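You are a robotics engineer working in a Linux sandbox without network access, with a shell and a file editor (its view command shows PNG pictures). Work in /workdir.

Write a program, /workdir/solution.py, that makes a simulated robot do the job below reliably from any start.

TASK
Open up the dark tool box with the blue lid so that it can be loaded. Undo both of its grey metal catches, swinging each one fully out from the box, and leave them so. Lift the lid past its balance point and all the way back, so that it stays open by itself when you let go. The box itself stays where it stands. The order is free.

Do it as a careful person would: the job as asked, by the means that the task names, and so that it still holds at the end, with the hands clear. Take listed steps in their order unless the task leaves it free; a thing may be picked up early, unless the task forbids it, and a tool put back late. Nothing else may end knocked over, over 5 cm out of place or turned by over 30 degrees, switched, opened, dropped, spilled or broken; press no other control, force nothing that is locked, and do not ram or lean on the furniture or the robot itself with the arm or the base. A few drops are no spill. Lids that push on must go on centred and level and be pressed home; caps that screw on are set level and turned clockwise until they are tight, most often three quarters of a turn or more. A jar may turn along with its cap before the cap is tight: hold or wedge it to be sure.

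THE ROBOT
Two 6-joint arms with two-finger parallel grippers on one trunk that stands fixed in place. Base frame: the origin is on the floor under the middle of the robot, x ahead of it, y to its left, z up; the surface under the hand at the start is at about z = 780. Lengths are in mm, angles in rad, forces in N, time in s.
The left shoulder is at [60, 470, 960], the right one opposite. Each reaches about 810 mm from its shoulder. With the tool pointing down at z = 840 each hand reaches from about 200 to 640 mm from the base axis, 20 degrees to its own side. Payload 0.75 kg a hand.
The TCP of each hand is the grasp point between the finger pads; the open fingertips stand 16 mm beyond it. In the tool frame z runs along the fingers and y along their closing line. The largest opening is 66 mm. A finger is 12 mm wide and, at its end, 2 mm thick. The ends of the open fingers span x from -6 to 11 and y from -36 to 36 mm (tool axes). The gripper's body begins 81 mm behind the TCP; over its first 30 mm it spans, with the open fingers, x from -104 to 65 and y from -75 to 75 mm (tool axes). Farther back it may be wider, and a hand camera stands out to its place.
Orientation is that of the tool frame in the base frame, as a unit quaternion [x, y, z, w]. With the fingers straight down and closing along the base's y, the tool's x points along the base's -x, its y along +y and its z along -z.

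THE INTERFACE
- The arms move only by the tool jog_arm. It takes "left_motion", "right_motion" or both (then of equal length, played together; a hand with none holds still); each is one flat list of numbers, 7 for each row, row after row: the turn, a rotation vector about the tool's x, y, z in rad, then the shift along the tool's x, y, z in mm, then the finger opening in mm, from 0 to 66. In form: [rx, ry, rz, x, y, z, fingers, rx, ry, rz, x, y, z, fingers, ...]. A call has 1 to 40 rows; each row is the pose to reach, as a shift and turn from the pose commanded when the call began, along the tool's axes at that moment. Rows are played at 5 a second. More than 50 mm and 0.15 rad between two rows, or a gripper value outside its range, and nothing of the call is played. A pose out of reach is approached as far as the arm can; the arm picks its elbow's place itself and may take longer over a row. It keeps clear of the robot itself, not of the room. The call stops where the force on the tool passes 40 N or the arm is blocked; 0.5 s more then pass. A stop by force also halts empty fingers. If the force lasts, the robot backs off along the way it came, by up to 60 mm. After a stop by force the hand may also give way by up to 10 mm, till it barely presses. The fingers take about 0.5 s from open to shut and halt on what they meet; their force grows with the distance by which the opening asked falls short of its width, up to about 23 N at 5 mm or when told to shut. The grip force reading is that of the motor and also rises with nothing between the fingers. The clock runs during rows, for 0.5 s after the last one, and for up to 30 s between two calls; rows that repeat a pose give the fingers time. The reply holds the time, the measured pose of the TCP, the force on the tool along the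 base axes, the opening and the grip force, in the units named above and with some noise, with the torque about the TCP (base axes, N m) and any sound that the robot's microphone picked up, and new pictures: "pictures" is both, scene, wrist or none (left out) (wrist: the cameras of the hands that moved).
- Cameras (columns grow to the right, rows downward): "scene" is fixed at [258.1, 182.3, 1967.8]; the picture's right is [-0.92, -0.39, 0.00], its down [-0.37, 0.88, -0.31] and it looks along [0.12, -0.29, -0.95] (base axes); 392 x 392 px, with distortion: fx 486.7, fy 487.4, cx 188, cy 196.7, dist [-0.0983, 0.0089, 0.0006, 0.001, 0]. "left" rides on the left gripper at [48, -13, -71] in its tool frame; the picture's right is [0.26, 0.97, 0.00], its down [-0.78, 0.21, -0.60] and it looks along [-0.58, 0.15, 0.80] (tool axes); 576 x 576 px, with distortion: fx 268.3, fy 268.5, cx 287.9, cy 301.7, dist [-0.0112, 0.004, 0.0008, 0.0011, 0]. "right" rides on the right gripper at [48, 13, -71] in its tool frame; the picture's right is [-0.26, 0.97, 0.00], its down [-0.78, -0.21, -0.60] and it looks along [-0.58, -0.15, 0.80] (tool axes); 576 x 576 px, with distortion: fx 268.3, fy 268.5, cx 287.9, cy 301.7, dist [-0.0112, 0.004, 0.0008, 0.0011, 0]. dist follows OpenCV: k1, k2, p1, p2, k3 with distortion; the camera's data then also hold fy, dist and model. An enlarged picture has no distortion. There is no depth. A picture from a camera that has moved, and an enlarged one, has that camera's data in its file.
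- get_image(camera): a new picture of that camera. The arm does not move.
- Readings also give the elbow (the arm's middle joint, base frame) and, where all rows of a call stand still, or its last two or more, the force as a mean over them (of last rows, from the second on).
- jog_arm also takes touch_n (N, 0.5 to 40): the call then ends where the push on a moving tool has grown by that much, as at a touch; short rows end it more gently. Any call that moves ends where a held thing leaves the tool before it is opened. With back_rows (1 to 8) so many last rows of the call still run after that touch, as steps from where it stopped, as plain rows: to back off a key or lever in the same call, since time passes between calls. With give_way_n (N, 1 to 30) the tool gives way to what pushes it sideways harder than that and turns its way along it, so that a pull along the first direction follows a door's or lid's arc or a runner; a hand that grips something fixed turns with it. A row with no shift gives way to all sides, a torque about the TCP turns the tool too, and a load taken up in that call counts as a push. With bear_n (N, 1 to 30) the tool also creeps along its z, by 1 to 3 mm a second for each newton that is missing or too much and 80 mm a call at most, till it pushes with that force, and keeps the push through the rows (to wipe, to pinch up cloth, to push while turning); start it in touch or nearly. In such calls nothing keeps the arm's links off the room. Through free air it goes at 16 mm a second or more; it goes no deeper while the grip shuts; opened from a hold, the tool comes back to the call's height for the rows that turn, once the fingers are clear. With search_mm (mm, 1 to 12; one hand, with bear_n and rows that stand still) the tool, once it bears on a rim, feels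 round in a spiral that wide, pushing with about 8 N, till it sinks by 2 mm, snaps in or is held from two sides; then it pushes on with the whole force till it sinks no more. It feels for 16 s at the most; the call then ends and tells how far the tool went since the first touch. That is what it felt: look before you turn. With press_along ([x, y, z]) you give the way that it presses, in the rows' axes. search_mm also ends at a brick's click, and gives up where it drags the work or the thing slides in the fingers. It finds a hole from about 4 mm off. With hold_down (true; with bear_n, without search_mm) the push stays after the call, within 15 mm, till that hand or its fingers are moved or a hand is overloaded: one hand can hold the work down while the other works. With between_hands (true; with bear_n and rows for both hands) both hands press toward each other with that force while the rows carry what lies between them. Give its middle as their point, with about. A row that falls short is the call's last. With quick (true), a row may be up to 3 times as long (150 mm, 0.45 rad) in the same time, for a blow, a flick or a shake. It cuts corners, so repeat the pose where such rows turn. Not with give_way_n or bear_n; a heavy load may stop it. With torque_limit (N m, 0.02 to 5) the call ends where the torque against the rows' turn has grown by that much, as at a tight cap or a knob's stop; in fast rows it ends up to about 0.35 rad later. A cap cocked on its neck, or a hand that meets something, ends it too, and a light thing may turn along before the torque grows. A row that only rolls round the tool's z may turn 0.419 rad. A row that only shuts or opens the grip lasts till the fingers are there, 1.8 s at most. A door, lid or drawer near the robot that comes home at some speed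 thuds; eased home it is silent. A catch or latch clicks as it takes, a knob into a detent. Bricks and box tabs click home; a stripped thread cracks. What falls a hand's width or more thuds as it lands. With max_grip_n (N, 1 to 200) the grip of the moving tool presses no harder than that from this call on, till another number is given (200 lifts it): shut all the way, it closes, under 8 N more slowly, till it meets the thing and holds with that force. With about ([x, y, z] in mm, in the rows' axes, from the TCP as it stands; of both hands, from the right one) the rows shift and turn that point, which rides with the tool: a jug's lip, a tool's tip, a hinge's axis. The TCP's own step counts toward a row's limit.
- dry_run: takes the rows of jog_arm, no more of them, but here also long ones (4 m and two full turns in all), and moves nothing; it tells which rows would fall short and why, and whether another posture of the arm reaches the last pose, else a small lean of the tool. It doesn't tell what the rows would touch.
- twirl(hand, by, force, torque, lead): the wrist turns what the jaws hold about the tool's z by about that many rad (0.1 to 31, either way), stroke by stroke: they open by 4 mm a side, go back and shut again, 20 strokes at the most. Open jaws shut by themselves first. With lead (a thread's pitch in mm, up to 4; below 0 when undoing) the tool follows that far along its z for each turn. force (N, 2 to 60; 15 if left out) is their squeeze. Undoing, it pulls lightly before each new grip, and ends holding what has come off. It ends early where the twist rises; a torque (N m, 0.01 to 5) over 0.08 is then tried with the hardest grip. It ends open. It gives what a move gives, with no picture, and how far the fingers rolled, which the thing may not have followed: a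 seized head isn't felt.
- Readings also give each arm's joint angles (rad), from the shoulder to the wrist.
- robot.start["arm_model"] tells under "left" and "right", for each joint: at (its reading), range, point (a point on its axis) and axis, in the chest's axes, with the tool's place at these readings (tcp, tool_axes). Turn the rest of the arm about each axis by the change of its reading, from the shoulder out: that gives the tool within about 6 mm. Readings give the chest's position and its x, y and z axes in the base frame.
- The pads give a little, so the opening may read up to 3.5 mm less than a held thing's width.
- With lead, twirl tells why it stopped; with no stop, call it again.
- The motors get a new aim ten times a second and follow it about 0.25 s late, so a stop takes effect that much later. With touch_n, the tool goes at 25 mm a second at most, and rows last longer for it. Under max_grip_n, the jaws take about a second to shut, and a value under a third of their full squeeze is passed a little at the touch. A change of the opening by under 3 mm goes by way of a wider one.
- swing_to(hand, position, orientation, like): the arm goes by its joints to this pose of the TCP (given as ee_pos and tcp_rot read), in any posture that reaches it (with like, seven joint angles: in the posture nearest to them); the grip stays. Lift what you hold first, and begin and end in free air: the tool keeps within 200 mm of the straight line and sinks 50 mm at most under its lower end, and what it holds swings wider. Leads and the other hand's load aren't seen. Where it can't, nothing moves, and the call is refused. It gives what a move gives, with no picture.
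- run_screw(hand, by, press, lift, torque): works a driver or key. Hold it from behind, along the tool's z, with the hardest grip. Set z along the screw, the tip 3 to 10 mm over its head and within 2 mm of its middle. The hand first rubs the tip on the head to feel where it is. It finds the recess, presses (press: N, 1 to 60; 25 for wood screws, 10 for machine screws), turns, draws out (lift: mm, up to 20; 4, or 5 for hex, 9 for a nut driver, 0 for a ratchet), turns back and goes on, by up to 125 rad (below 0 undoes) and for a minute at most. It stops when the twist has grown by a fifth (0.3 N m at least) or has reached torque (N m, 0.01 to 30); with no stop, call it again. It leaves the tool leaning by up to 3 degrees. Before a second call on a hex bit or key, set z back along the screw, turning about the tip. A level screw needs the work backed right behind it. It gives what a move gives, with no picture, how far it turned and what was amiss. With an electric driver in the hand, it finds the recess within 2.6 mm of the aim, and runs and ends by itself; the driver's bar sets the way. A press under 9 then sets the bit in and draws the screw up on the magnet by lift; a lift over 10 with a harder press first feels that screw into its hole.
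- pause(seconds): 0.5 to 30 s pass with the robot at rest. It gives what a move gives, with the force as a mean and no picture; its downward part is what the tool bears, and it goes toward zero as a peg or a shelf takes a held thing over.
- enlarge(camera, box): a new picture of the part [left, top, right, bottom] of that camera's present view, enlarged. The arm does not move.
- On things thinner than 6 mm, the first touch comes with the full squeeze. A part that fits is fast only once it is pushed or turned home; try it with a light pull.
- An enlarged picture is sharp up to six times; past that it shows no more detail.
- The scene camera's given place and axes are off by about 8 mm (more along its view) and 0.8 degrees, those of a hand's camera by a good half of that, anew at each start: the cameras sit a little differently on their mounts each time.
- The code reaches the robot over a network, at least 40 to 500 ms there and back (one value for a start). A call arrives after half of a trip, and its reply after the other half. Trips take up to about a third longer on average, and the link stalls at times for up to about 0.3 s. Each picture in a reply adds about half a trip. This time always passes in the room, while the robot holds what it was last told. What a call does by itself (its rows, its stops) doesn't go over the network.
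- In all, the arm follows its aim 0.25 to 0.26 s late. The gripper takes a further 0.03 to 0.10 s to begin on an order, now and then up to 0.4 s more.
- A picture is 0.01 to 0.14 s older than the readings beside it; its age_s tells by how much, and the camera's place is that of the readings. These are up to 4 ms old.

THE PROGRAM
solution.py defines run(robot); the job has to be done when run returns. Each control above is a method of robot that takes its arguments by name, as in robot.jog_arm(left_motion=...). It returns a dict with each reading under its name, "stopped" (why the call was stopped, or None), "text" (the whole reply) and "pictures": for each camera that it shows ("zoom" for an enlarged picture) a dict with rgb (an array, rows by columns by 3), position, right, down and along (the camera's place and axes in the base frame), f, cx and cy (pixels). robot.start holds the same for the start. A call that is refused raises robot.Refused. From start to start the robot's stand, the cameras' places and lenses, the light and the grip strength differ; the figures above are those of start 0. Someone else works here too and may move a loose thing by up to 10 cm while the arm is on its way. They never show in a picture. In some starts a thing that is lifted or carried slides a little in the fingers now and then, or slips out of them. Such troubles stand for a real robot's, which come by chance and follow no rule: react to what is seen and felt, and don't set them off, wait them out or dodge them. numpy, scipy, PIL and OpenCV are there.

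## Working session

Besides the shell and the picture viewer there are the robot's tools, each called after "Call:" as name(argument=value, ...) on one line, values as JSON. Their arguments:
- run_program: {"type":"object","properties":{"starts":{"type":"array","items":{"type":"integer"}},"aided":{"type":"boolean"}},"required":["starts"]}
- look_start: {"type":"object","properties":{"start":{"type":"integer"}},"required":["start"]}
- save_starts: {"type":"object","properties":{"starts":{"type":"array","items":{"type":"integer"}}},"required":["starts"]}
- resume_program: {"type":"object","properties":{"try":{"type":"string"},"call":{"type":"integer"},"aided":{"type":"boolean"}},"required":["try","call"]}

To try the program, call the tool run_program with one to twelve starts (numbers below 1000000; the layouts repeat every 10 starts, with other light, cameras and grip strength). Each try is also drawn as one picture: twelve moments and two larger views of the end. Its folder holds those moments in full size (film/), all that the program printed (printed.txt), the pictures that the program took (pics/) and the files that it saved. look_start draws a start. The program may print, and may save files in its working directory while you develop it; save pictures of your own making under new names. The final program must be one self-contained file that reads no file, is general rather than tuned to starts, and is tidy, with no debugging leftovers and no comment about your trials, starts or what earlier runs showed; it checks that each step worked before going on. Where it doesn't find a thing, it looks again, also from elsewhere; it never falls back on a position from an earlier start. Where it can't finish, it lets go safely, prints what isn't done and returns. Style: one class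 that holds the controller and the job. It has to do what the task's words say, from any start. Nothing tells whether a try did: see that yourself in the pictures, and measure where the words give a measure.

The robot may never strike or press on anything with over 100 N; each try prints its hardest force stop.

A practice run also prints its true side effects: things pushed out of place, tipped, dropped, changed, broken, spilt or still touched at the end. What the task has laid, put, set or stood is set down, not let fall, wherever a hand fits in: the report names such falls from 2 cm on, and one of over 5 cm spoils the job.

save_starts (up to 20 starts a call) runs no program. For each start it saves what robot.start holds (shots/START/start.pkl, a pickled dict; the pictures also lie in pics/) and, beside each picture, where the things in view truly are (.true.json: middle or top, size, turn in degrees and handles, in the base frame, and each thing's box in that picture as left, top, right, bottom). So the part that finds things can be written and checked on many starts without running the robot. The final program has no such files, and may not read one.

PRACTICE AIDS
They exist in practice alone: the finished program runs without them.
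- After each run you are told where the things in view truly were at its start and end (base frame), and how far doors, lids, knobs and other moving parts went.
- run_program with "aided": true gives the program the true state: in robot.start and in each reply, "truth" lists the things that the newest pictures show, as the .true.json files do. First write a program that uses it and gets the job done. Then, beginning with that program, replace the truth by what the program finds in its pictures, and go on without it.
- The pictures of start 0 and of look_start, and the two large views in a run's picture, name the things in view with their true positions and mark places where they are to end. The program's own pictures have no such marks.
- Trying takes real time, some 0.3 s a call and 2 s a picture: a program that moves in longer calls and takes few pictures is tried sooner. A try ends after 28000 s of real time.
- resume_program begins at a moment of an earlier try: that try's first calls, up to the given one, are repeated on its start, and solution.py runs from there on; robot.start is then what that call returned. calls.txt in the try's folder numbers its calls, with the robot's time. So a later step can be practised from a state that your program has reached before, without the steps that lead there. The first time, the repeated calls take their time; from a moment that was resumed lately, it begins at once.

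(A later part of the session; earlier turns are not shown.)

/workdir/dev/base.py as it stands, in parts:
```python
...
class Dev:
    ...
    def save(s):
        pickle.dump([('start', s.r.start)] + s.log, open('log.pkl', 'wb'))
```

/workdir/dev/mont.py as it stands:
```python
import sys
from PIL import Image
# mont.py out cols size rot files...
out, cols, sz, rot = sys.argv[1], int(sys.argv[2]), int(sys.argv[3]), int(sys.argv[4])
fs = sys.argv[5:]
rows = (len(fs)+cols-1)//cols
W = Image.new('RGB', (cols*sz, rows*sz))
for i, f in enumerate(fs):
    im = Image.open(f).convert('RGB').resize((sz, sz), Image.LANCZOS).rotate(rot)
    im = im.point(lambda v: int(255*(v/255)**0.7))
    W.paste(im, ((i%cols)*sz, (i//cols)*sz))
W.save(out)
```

```bash
cd /workdir; ls runs/003_start0/pics | grep png; python3 dev/mont.py m.png 4 490 180 $(ls runs/003_start0/pics/*.png | tail -n +4); python3 -c "
import pickle
L=pickle.load(open('runs/003_start0/log.pkl','rb'))
for t,r in L: print(r.get('time_s'), [o['pivot'] for o in r.get('truth',[]) if 'lid' in o['name']], r['text'][-200:].replace('\n','|') if 'sound' in r['text'] else '')"
```

```text
000_left.png
000_right.png
000_scene.png
002_right.png
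003_right.png
005_right.png
006_zoom.png
009_right.png
010_zoom.png
011_right.png
012_zoom.png
013_right.png
015_right.png
016_right.png
017_right.png
019_right.png
0.0 [[636.0, -100.0, 904.0]] 
2.3 [[636.0, -100.0, 904.0]] 
4.1 [[636.0, -100.0, 904.0]] 
5.6 [[636.0, -100.0, 904.0]] 
7.4 [[636.0, -100.0, 904.0]] 
None [[636.0, -100.0, 904.0]] 
11.1 [[636.0, -100.0, 904.0]] 
13.1 [[636.0, -100.0, 904.0]] 
None [[636.0, -100.0, 904.0]] 
14.8 [[645.0, -82.0, 905.0]] 
None [[645.0, -82.0, 904.0]] 
18.4 [[646.0, -81.0, 905.0]] 
21.1 [[646.0, -81.0, 905.0]] 
23.1 [[646.0, -81.0, 905.0]] 
24.9 [[646.0, -81.0, 905.0]] 
28.9 [[646.0, -81.0, 905.0]] 
```

View /workdir/m.png

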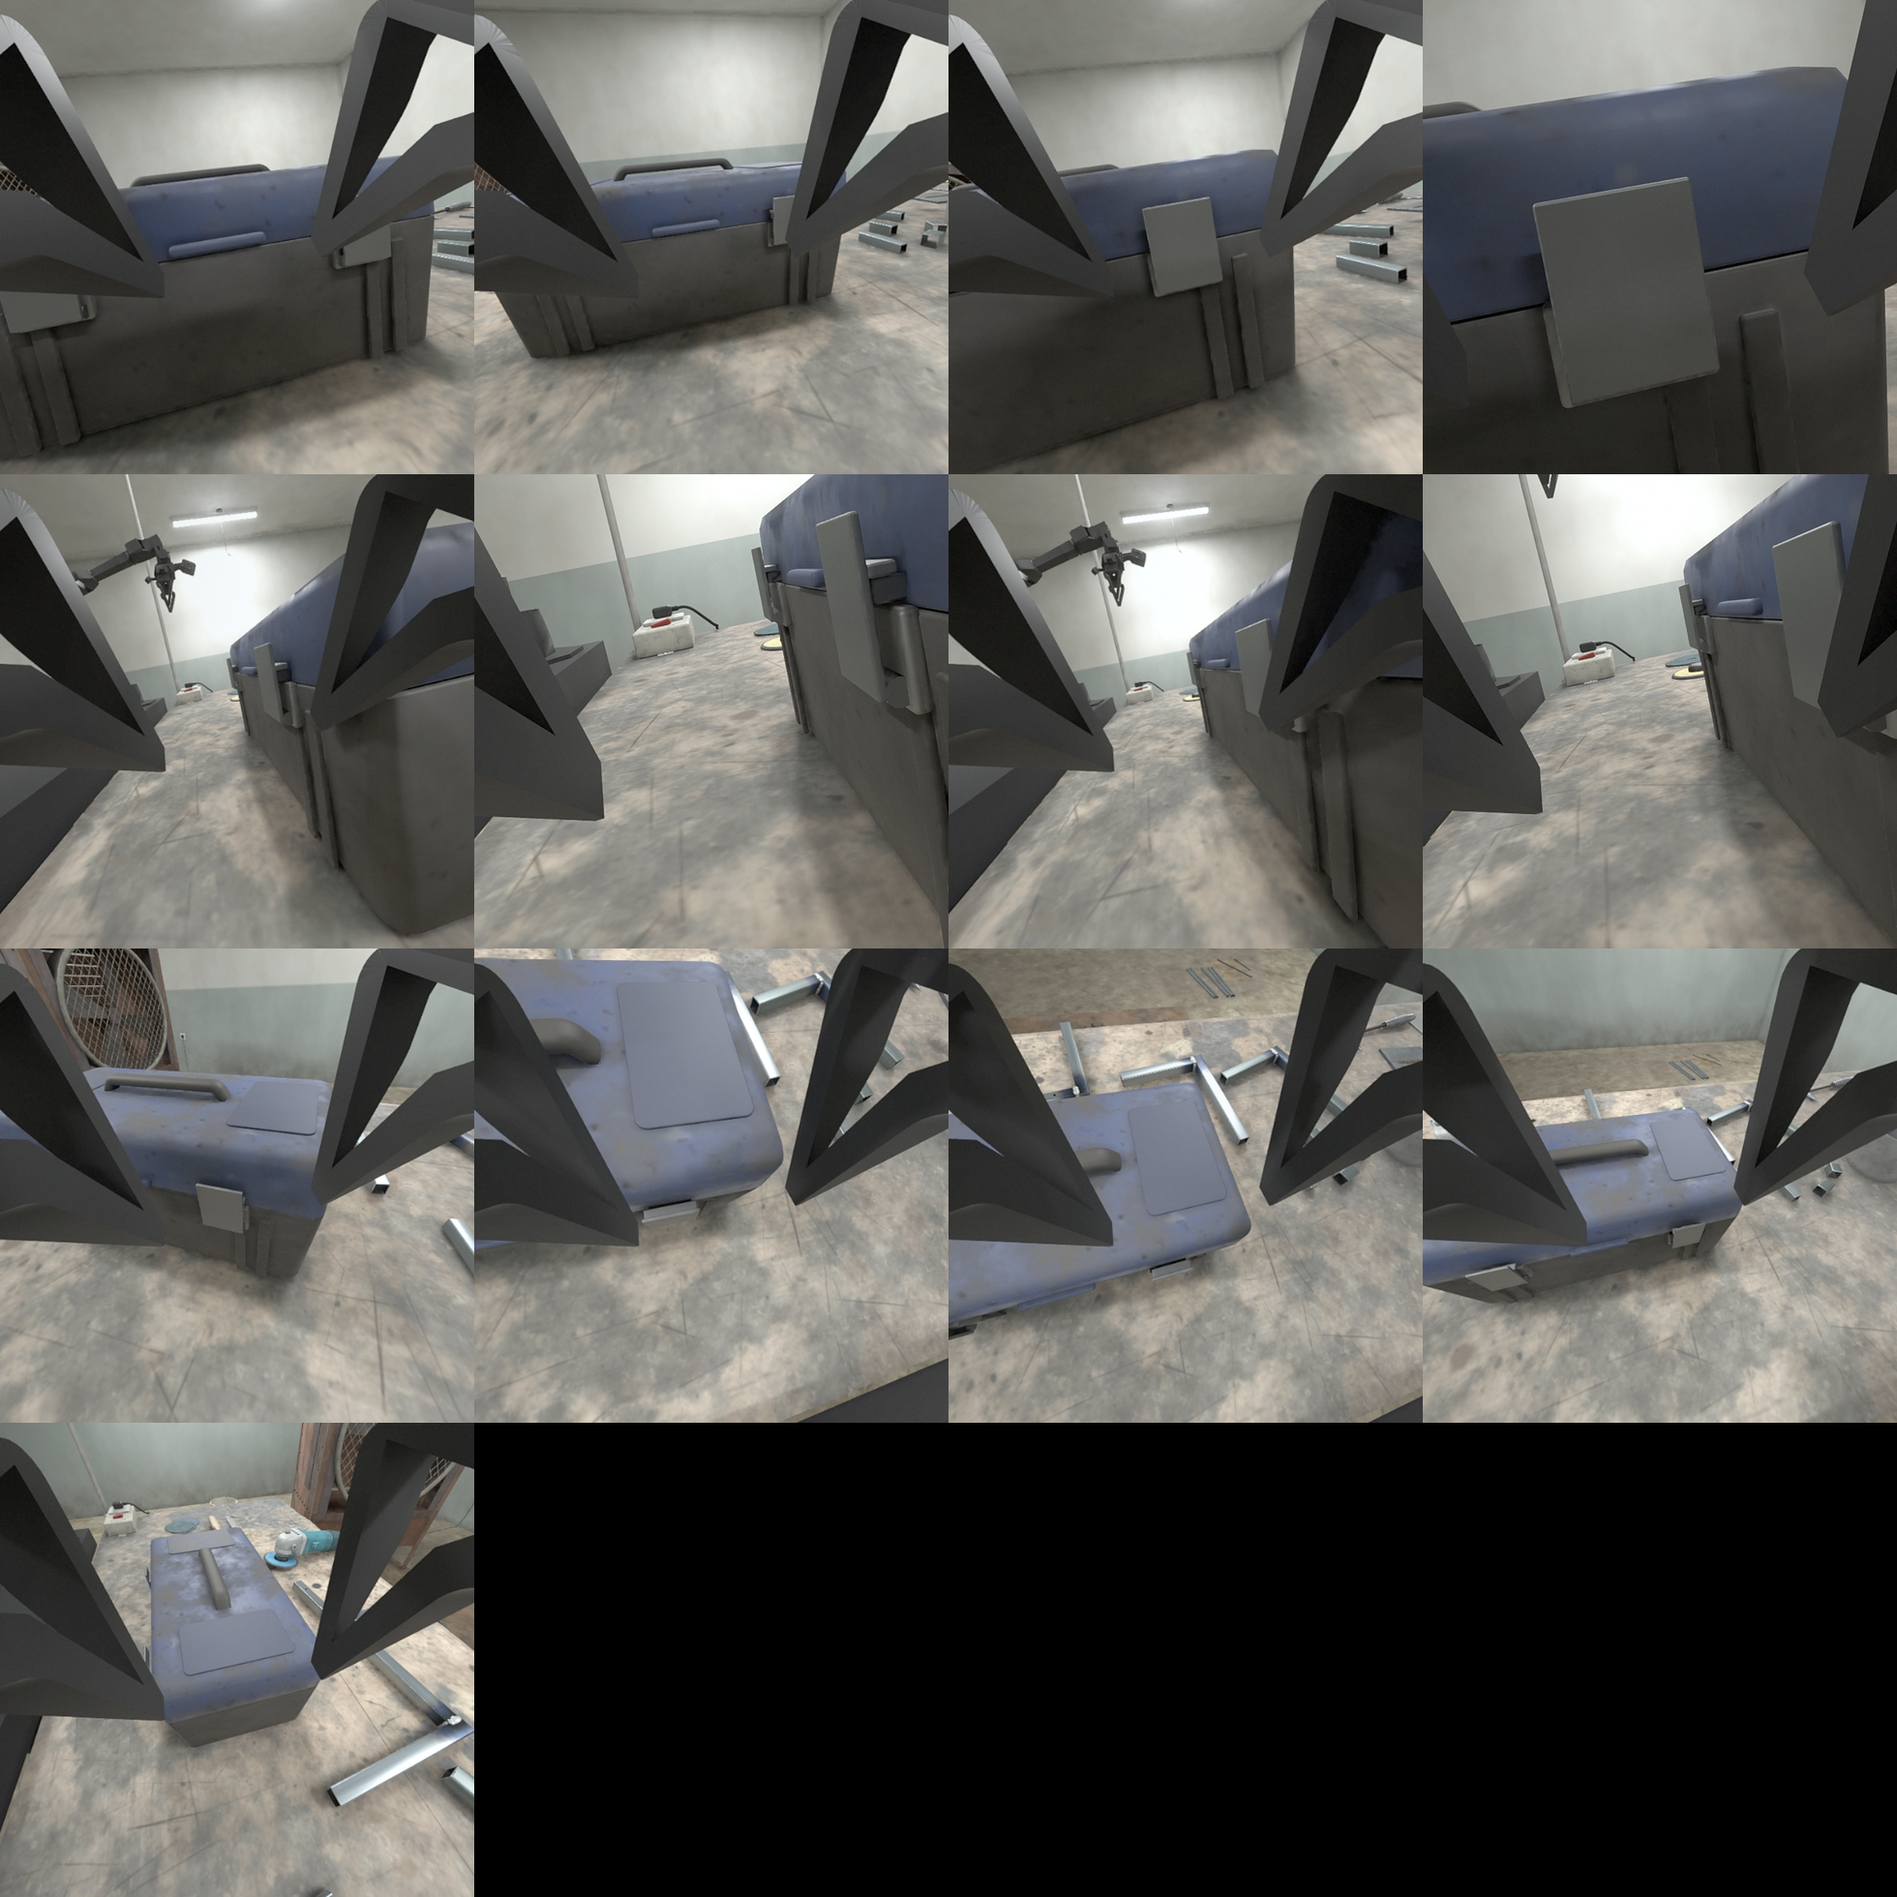

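```bash
cd /workdir; python3 -c "
import pickle,numpy as np
from scipy.spatial.transform import Rotation as Rot
np.set_printoptions(precision=3,suppress=True,linewidth=200)
for s in range(0,20,2):
    d=pickle.load(open(f'shots/{s}/start.pkl','rb'))
    for h in ['left','right']:
        R=Rot.from_quat(d[h+'_tcp_rot']).as_matrix(); p=np.array(d[h+'_ee_pos']); c=d['pictures'][h]
        print(s,h,R.T@(c['position']-p),R.T@c['right'],R.T@c['along'],c['f'],c['fy'],c['cx'],c['cy'],c['dist'])
    print(d['pictures']['scene']['dist'], d['pictures']['scene']['rgb'].shape)
"
cat > dev/crop.py <<'EOF'
import sys
from PIL import Image, ImageDraw
# crop.py out file l t r b scale
def crop(f,l,t,r,b,s,g=0.6):
    im=Image.open(f).convert('RGB').crop((l,t,r,b)).resize(((r-l)*s,(b-t)*s),Image.BICUBIC).point(lambda v:int(255*(v/255)**g))
    d=ImageDraw.Draw(im)
    for x in range((l+19)//20*20,r,20):
        d.line([((x-l+.5)*s,0),((x-l+.5)*s,8)],fill='red'); d.text(((x-l+.5)*s+2,8),str(x),fill='red')
    for y in range((t+19)//20*20,b,20):
        d.line([(0,(y-t+.5)*s),(8,(y-t+.5)*s)],fill='red'); d.text((10,(y-t+.5)*s-5),str(y),fill='red')
    return im
if __name__=='__main__':
    crop(sys.argv[2],*map(int,sys.argv[3:8])).save(sys.argv[1])
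EOF
python3 dev/crop.py m.png runs/002_start0/pics/003_right.png 0 0 576 576 3; python3 dev/crop.py m2.png runs/003_start0/pics/010_zoom.png 0 0 576 576 3
```

```text
0 left [ 49.068 -12.2   -70.81 ] [0.256 0.967 0.002] [-0.578  0.152  0.802] 268.3 268.5 287.9 301.7 [-0.011  0.004  0.001  0.001  0.   ]
0 right [ 48.103  12.225 -71.212] [-0.256  0.967 -0.001] [-0.576 -0.152  0.803] 268.3 268.5 287.9 301.7 [-0.011  0.004  0.001  0.001  0.   ]
[-0.098  0.009  0.001  0.001  0.   ] (392, 392, 3)
2 left [ 48.231 -13.45  -71.034] [0.257 0.966 0.001] [-0.575  0.152  0.804] 268.3 268.5 287.9 301.7 [-0.011  0.004  0.001  0.001  0.   ]
2 right [ 47.923  12.767 -71.245] [-0.254  0.967  0.001] [-0.577 -0.152  0.802] 268.3 268.5 287.9 301.7 [-0.011  0.004  0.001  0.001  0.   ]
[-0.098  0.009  0.001  0.001  0.   ] (392, 392, 3)
4 left [ 47.169 -12.658 -70.95 ] [0.256 0.967 0.003] [-0.578  0.151  0.802] 268.3 268.5 287.9 301.7 [-0.011  0.004  0.001  0.001  0.   ]
4 right [ 48.028  13.072 -71.293] [-0.257  0.966  0.002] [-0.577 -0.155  0.802] 268.3 268.5 287.9 301.7 [-0.011  0.004  0.001  0.001  0.   ]
[-0.098  0.009  0.001  0.001  0.   ] (392, 392, 3)
6 left [ 48.371 -13.857 -71.143] [0.257 0.967 0.   ] [-0.577  0.153  0.803] 268.3 268.5 287.9 301.7 [-0.011  0.004  0.001  0.001  0.   ]
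6 right [ 47.928  12.472 -71.19 ] [-0.255  0.967 -0.001] [-0.578 -0.151  0.802] 268.3 268.5 287.9 301.7 [-0.011  0.004  0.001  0.001  0.   ]
[-0.098  0.009  0.001  0.001  0.   ] (392, 392, 3)
8 left [ 48.481 -13.465 -70.938] [0.256 0.967 0.   ] [-0.577  0.153  0.802] 268.3 268.5 287.9 301.7 [-0.011  0.004  0.001  0.001  0.   ]
8 right [ 47.646  12.752 -71.247] [-0.256  0.967 -0.001] [-0.577 -0.152  0.803] 268.3 268.5 287.9 301.7 [-0.011  0.004  0.001  0.001  0.   ]
[-0.098  0.009  0.001  0.001  0.   ] (392, 392, 3)
10 left [ 47.626 -13.742 -70.888] [ 0.257  0.966 -0.002] [-0.577  0.155  0.802] 268.3 268.5 287.9 301.7 [-0.011  0.004  0.001  0.001  0.   ]
10 right [ 47.874  13.164 -71.094] [-0.256  0.966 -0.001] [-0.579 -0.153  0.801] 268.3 268.5 287.9 301.7 [-0.011  0.004  0.001  0.001  0.   ]
[-0.098  0.009  0.001  0.001  0.   ] (392, 392, 3)
12 left [ 48.774 -13.052 -70.935] [ 0.257  0.966 -0.   ] [-0.576  0.153  0.803] 268.3 268.5 287.9 301.7 [-0.011  0.004  0.001  0.001  0.   ]
12 right [ 48.024  12.466 -71.444] [-0.255  0.967 -0.   ] [-0.577 -0.152  0.803] 268.3 268.5 287.9 301.7 [-0.011  0.004  0.001  0.001  0.   ]
[-0.098  0.009  0.001  0.001  0.   ] (392, 392, 3)
14 left [ 48.629 -12.357 -71.334] [ 0.257  0.966 -0.   ] [-0.575  0.153  0.803] 268.3 268.5 287.9 301.7 [-0.011  0.004  0.001  0.001  0.   ]
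14 right [ 48.146  12.396 -71.117] [-0.255  0.967 -0.002] [-0.577 -0.151  0.803] 268.3 268.5 287.9 301.7 [-0.011  0.004  0.001  0.001  0.   ]
[-0.098  0.009  0.001  0.001  0.   ] (392, 392, 3)
16 left [ 48.128 -11.757 -71.136] [0.256 0.967 0.   ] [-0.575  0.152  0.804] 268.3 268.5 287.9 301.7 [-0.011  0.004  0.001  0.001  0.   ]
16 right [ 48.486  12.714 -71.458] [-0.256  0.967  0.   ] [-0.576 -0.153  0.803] 268.3 268.5 287.9 301.7 [-0.011  0.004  0.001  0.001  0.   ]
[-0.098  0.009  0.001  0.001  0.   ] (392, 392, 3)
18 left [ 48.349 -11.862 -70.735] [0.255 0.967 0.001] [-0.579  0.152  0.801] 268.3 268.5 287.9 301.7 [-0.011  0.004  0.001  0.001  0.   ]
18 right [ 48.248  12.653 -71.542] [-0.257  0.966 -0.   ] [-0.577 -0.153  0.802] 268.3 268.5 287.9 301.7 [-0.011  0.004  0.001  0.001  0.   ]
[-0.098  0.009  0.001  0.001  0.   ] (392, 392, 3)
```

View /workdir/m.png

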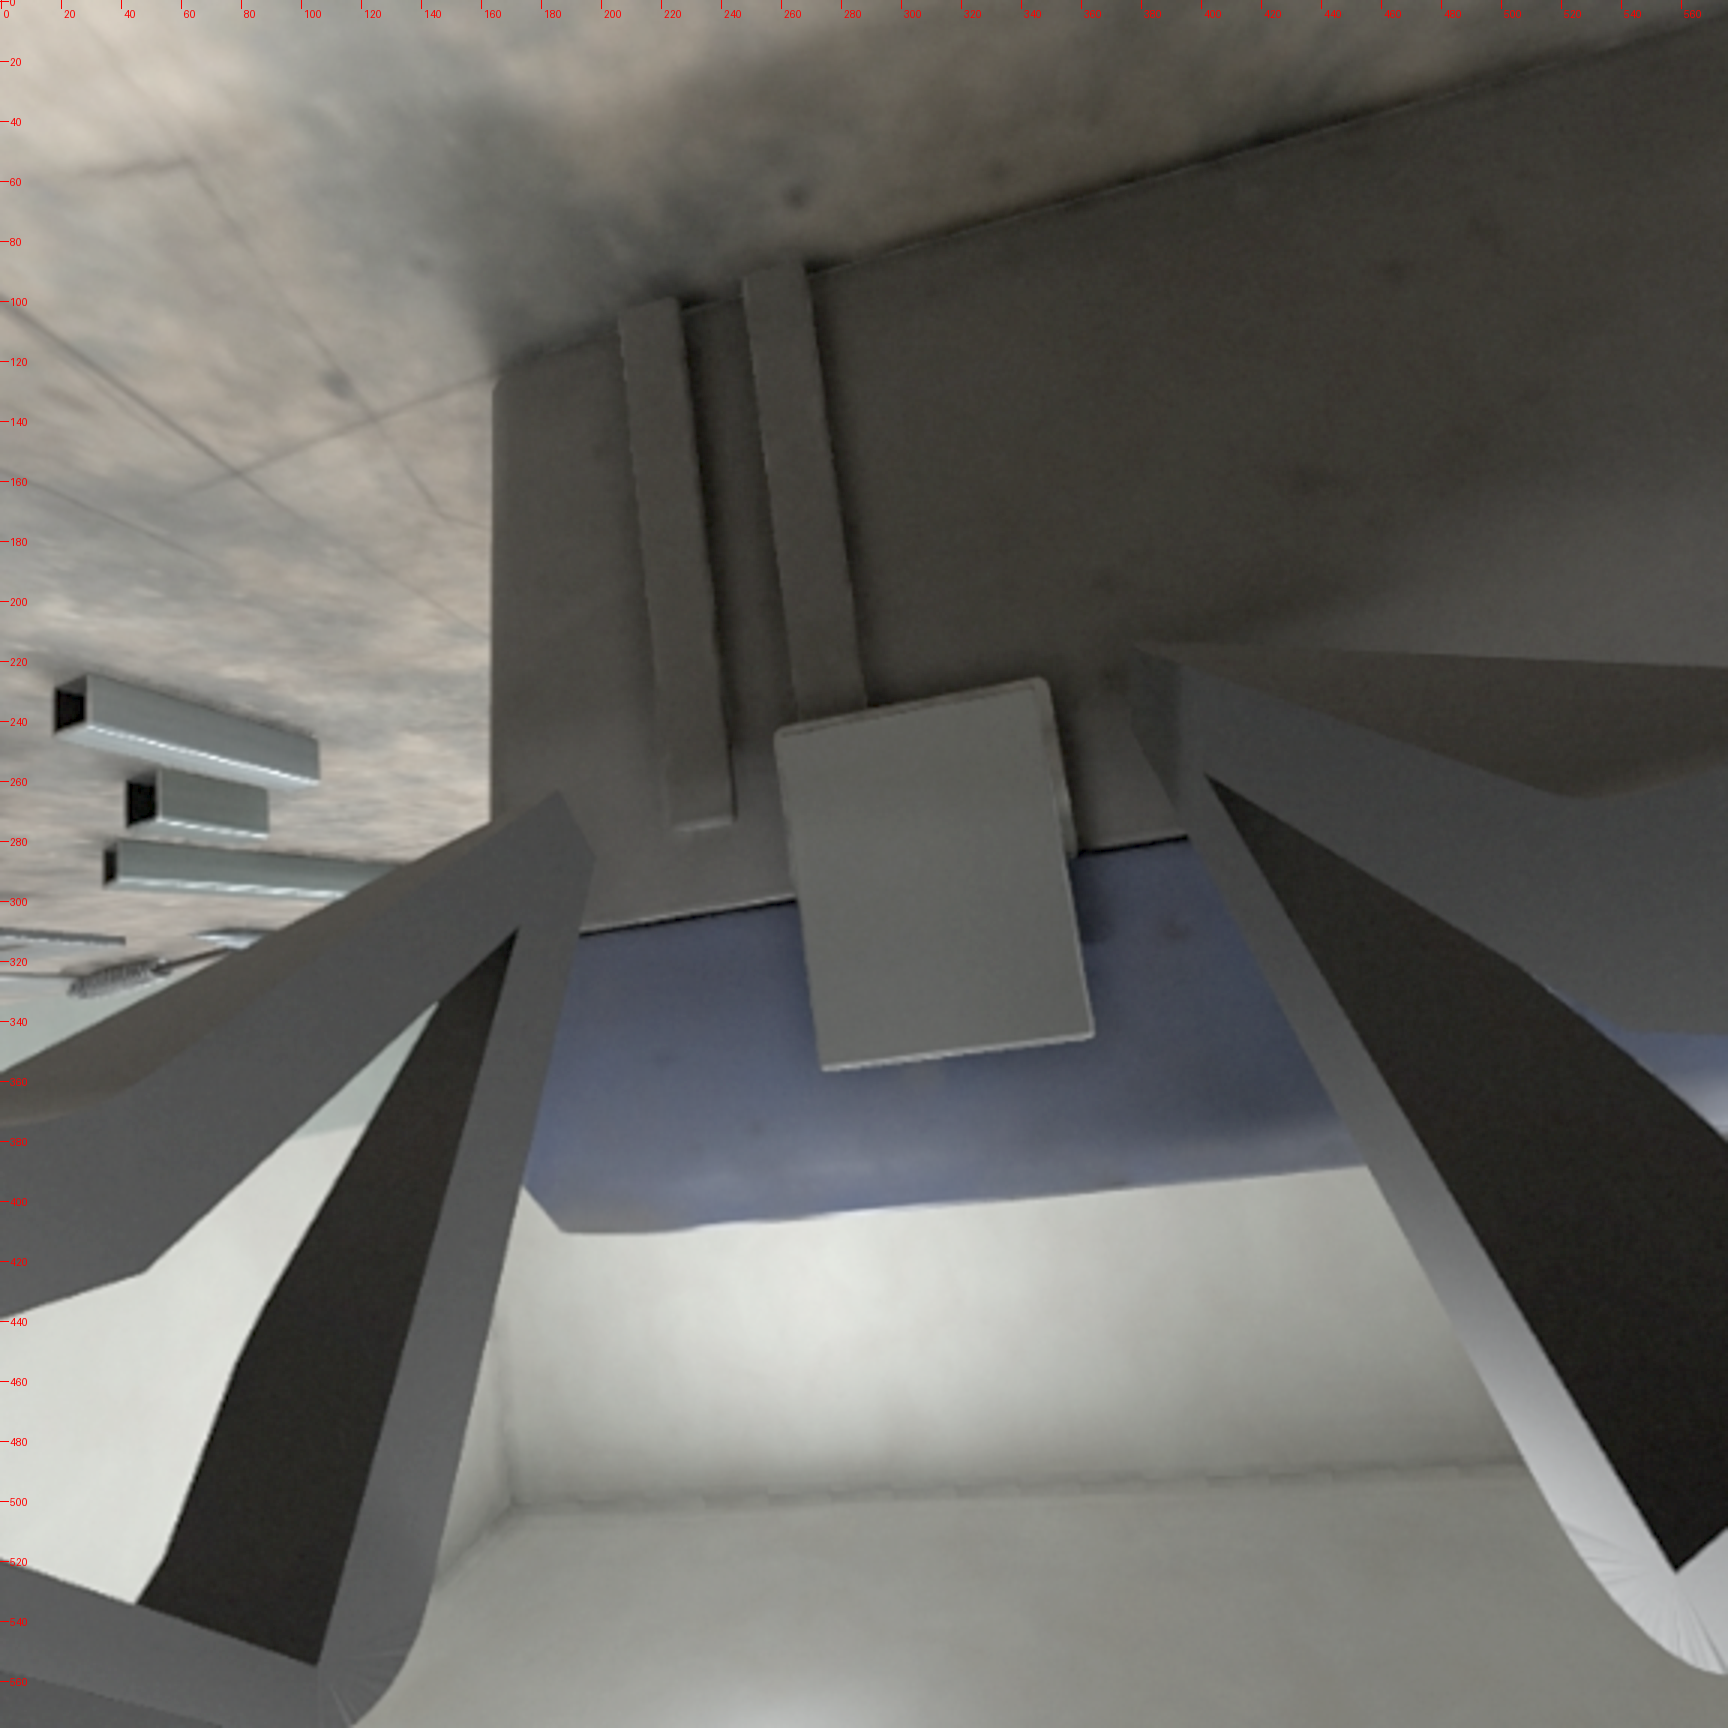

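```bash
cd /workdir/dev; cat > base.py <<'EOF'
import numpy as np, pickle, cv2
from scipy.spatial.transform import Rotation as Rot
np.set_printoptions(precision=2, suppress=True, linewidth=200)

def ori(pitch, yaw=0.0, roll=0.0):
    """pitch: degrees below the horizontal of tool z; yaw about base z; roll about the tool z"""
    R0 = np.array([[-1,0,0],[0,1,0],[0,0,-1.0]])
    return Rot.from_euler('z', yaw, degrees=True).as_matrix() @ Rot.from_euler('y', pitch-90, degrees=True).as_matrix() @ R0 @ Rot.from_euler('z', roll, degrees=True).as_matrix()

class Dev:
    def __init__(s, robot):
        s.r = robot; s.last = robot.start; s.log = []; s.grip = {'left': 66., 'right': 66.}
        s.cmd = {h: s.pose(h) for h in ('left', 'right')}
    def pose(s, h):
        return np.array(s.last[h+'_ee_pos']), Rot.from_quat(s.last[h+'_tcp_rot']).as_matrix()
    def keep(s, rep, tag=''):
        rep = dict(rep); rep['cmd'] = dict(s.cmd)
        s.last = rep; s.log.append((tag, rep)); return rep
    def show(s, h, tag=''):
        p, R = s.pose(h); L = s.last
        print(tag, 't', L['time_s'], h, p, 'err', p-s.cmd[h][0], np.degrees(Rot.from_matrix(R@s.cmd[h][1].T).as_rotvec()), 'F', L[h+'_ft_force'], 'w', L[h+'_grip_width'], 'gf', L[h+'_grip_force'], 'stop', L['stopped'], [(o['name'][:14], o.get('now'), o['pivot'][:2]) for o in L.get('truth', []) if 'tool box ' in o['name']] if tag else '')
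        extra = [l for l in L['text'].split('\n') if not l.startswith(('time_s', 'left_', 'right_', 'chest', 'left joints', 'right joints'))]
        if extra: print('    ', extra)
    def path(s, h, poses, grip=None, step=30., turn=0.1, tag='', hold=0, **kw):
        p0, R0 = s.cmd[h]
        if grip is not None: s.grip[h] = grip
        rows = []; pa, Ra = p0, R0
        for p, R in poses:
            p = np.array(p, float)
            rv = Rot.from_matrix(Ra.T @ R).as_rotvec()
            n = int(max(1, np.ceil(np.linalg.norm(p-pa)/step), np.ceil(np.linalg.norm(rv)/turn)))
            for i in range(1, n+1):
                pi = pa + (p-pa)*i/n; Ri = Ra @ Rot.from_rotvec(rv*i/n).as_matrix()
                rows.append([*Rot.from_matrix(R0.T@Ri).as_rotvec(), *(R0.T@(pi-p0)), s.grip[h]])
            pa, Ra = p, R
        rows += [rows[-1]]*hold
        rep = s.r.jog_arm(**{h+'_motion': [float(v) for r in rows for v in r]}, **kw)
        s.cmd[h] = (pa, Ra); s.last = rep
        if rep['stopped']: s.cmd[h] = s.pose(h)
        rep = s.keep(rep, tag); s.show(h, tag)
        return rep
    def go(s, h, p, R, **kw):
        return s.path(h, [(p, R)], **kw)
    def fingers(s, h, w, **kw):
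        return s.path(h, [s.cmd[h]], grip=w, hold=2, **kw)
    def pic(s, cam, tag=''):
        rep = s.r.get_image(camera=cam); s.log.append((tag, rep)); return rep
    def zoom(s, cam, box, tag=''):
        rep = s.r.enlarge(camera=cam, box=box); s.log.append((tag, rep)); return rep
    def save(s):
        pickle.dump([('start', s.r.start)] + s.log, open('log.pkl', 'wb'))
    def box(s):
        return np.array([o['pivot'] for o in s.r.start['truth'] if 'lid' in o['name']][0]) - [106, 0, 124]
EOF
cat > e3.py <<'EOF'
def run(robot):
    d = Dev(robot)
    B = d.box()
    try:
        for h, sg in (('right', -1), ('left', 1)):
            d.go(h, [380, sg*330, 1150], ori(25, -sg*15))
            for w in (66, 44, 22, 0):
                d.fingers(h, w, pictures='wrist', tag='fing')
            d.grip[h] = 66
            y = sg*112
            V = dict(pictures='wrist', tag='box', hold=1)
            d.go(h, B+[-230, y, 260], ori(70, -sg*15), **V)
            d.go(h, B+[-230, y, 170], ori(55, -sg*15), **V)
            d.go(h, B+[-170, y, 150], ori(45, 0), **V)
            d.go(h, B+[-150, y, 140], ori(45, 0), **V)
            d.go(h, B+[-150, y, 160], ori(60, 0), **V)
            d.go(h, B+[-160, y, 140], ori(30, 0), **V)
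            d.go(h, B+[-170, sg*30, 140], ori(40, -sg*20), **V)
            d.go(h, B+[-170, sg*160, 150], ori(50, -sg*40), **V)
            d.go(h, B+[-170, sg*240, 150], ori(50, -sg*55), **V)
            d.go(h, B+[-190, sg*260, 260], ori(75, -sg*45), **V)
            d.go(h, [300, sg*470, 1158], ori(90))
    finally:
        d.save()
EOF
cat base.py e3.py > ../solution.py
```

```text
(no output)
```

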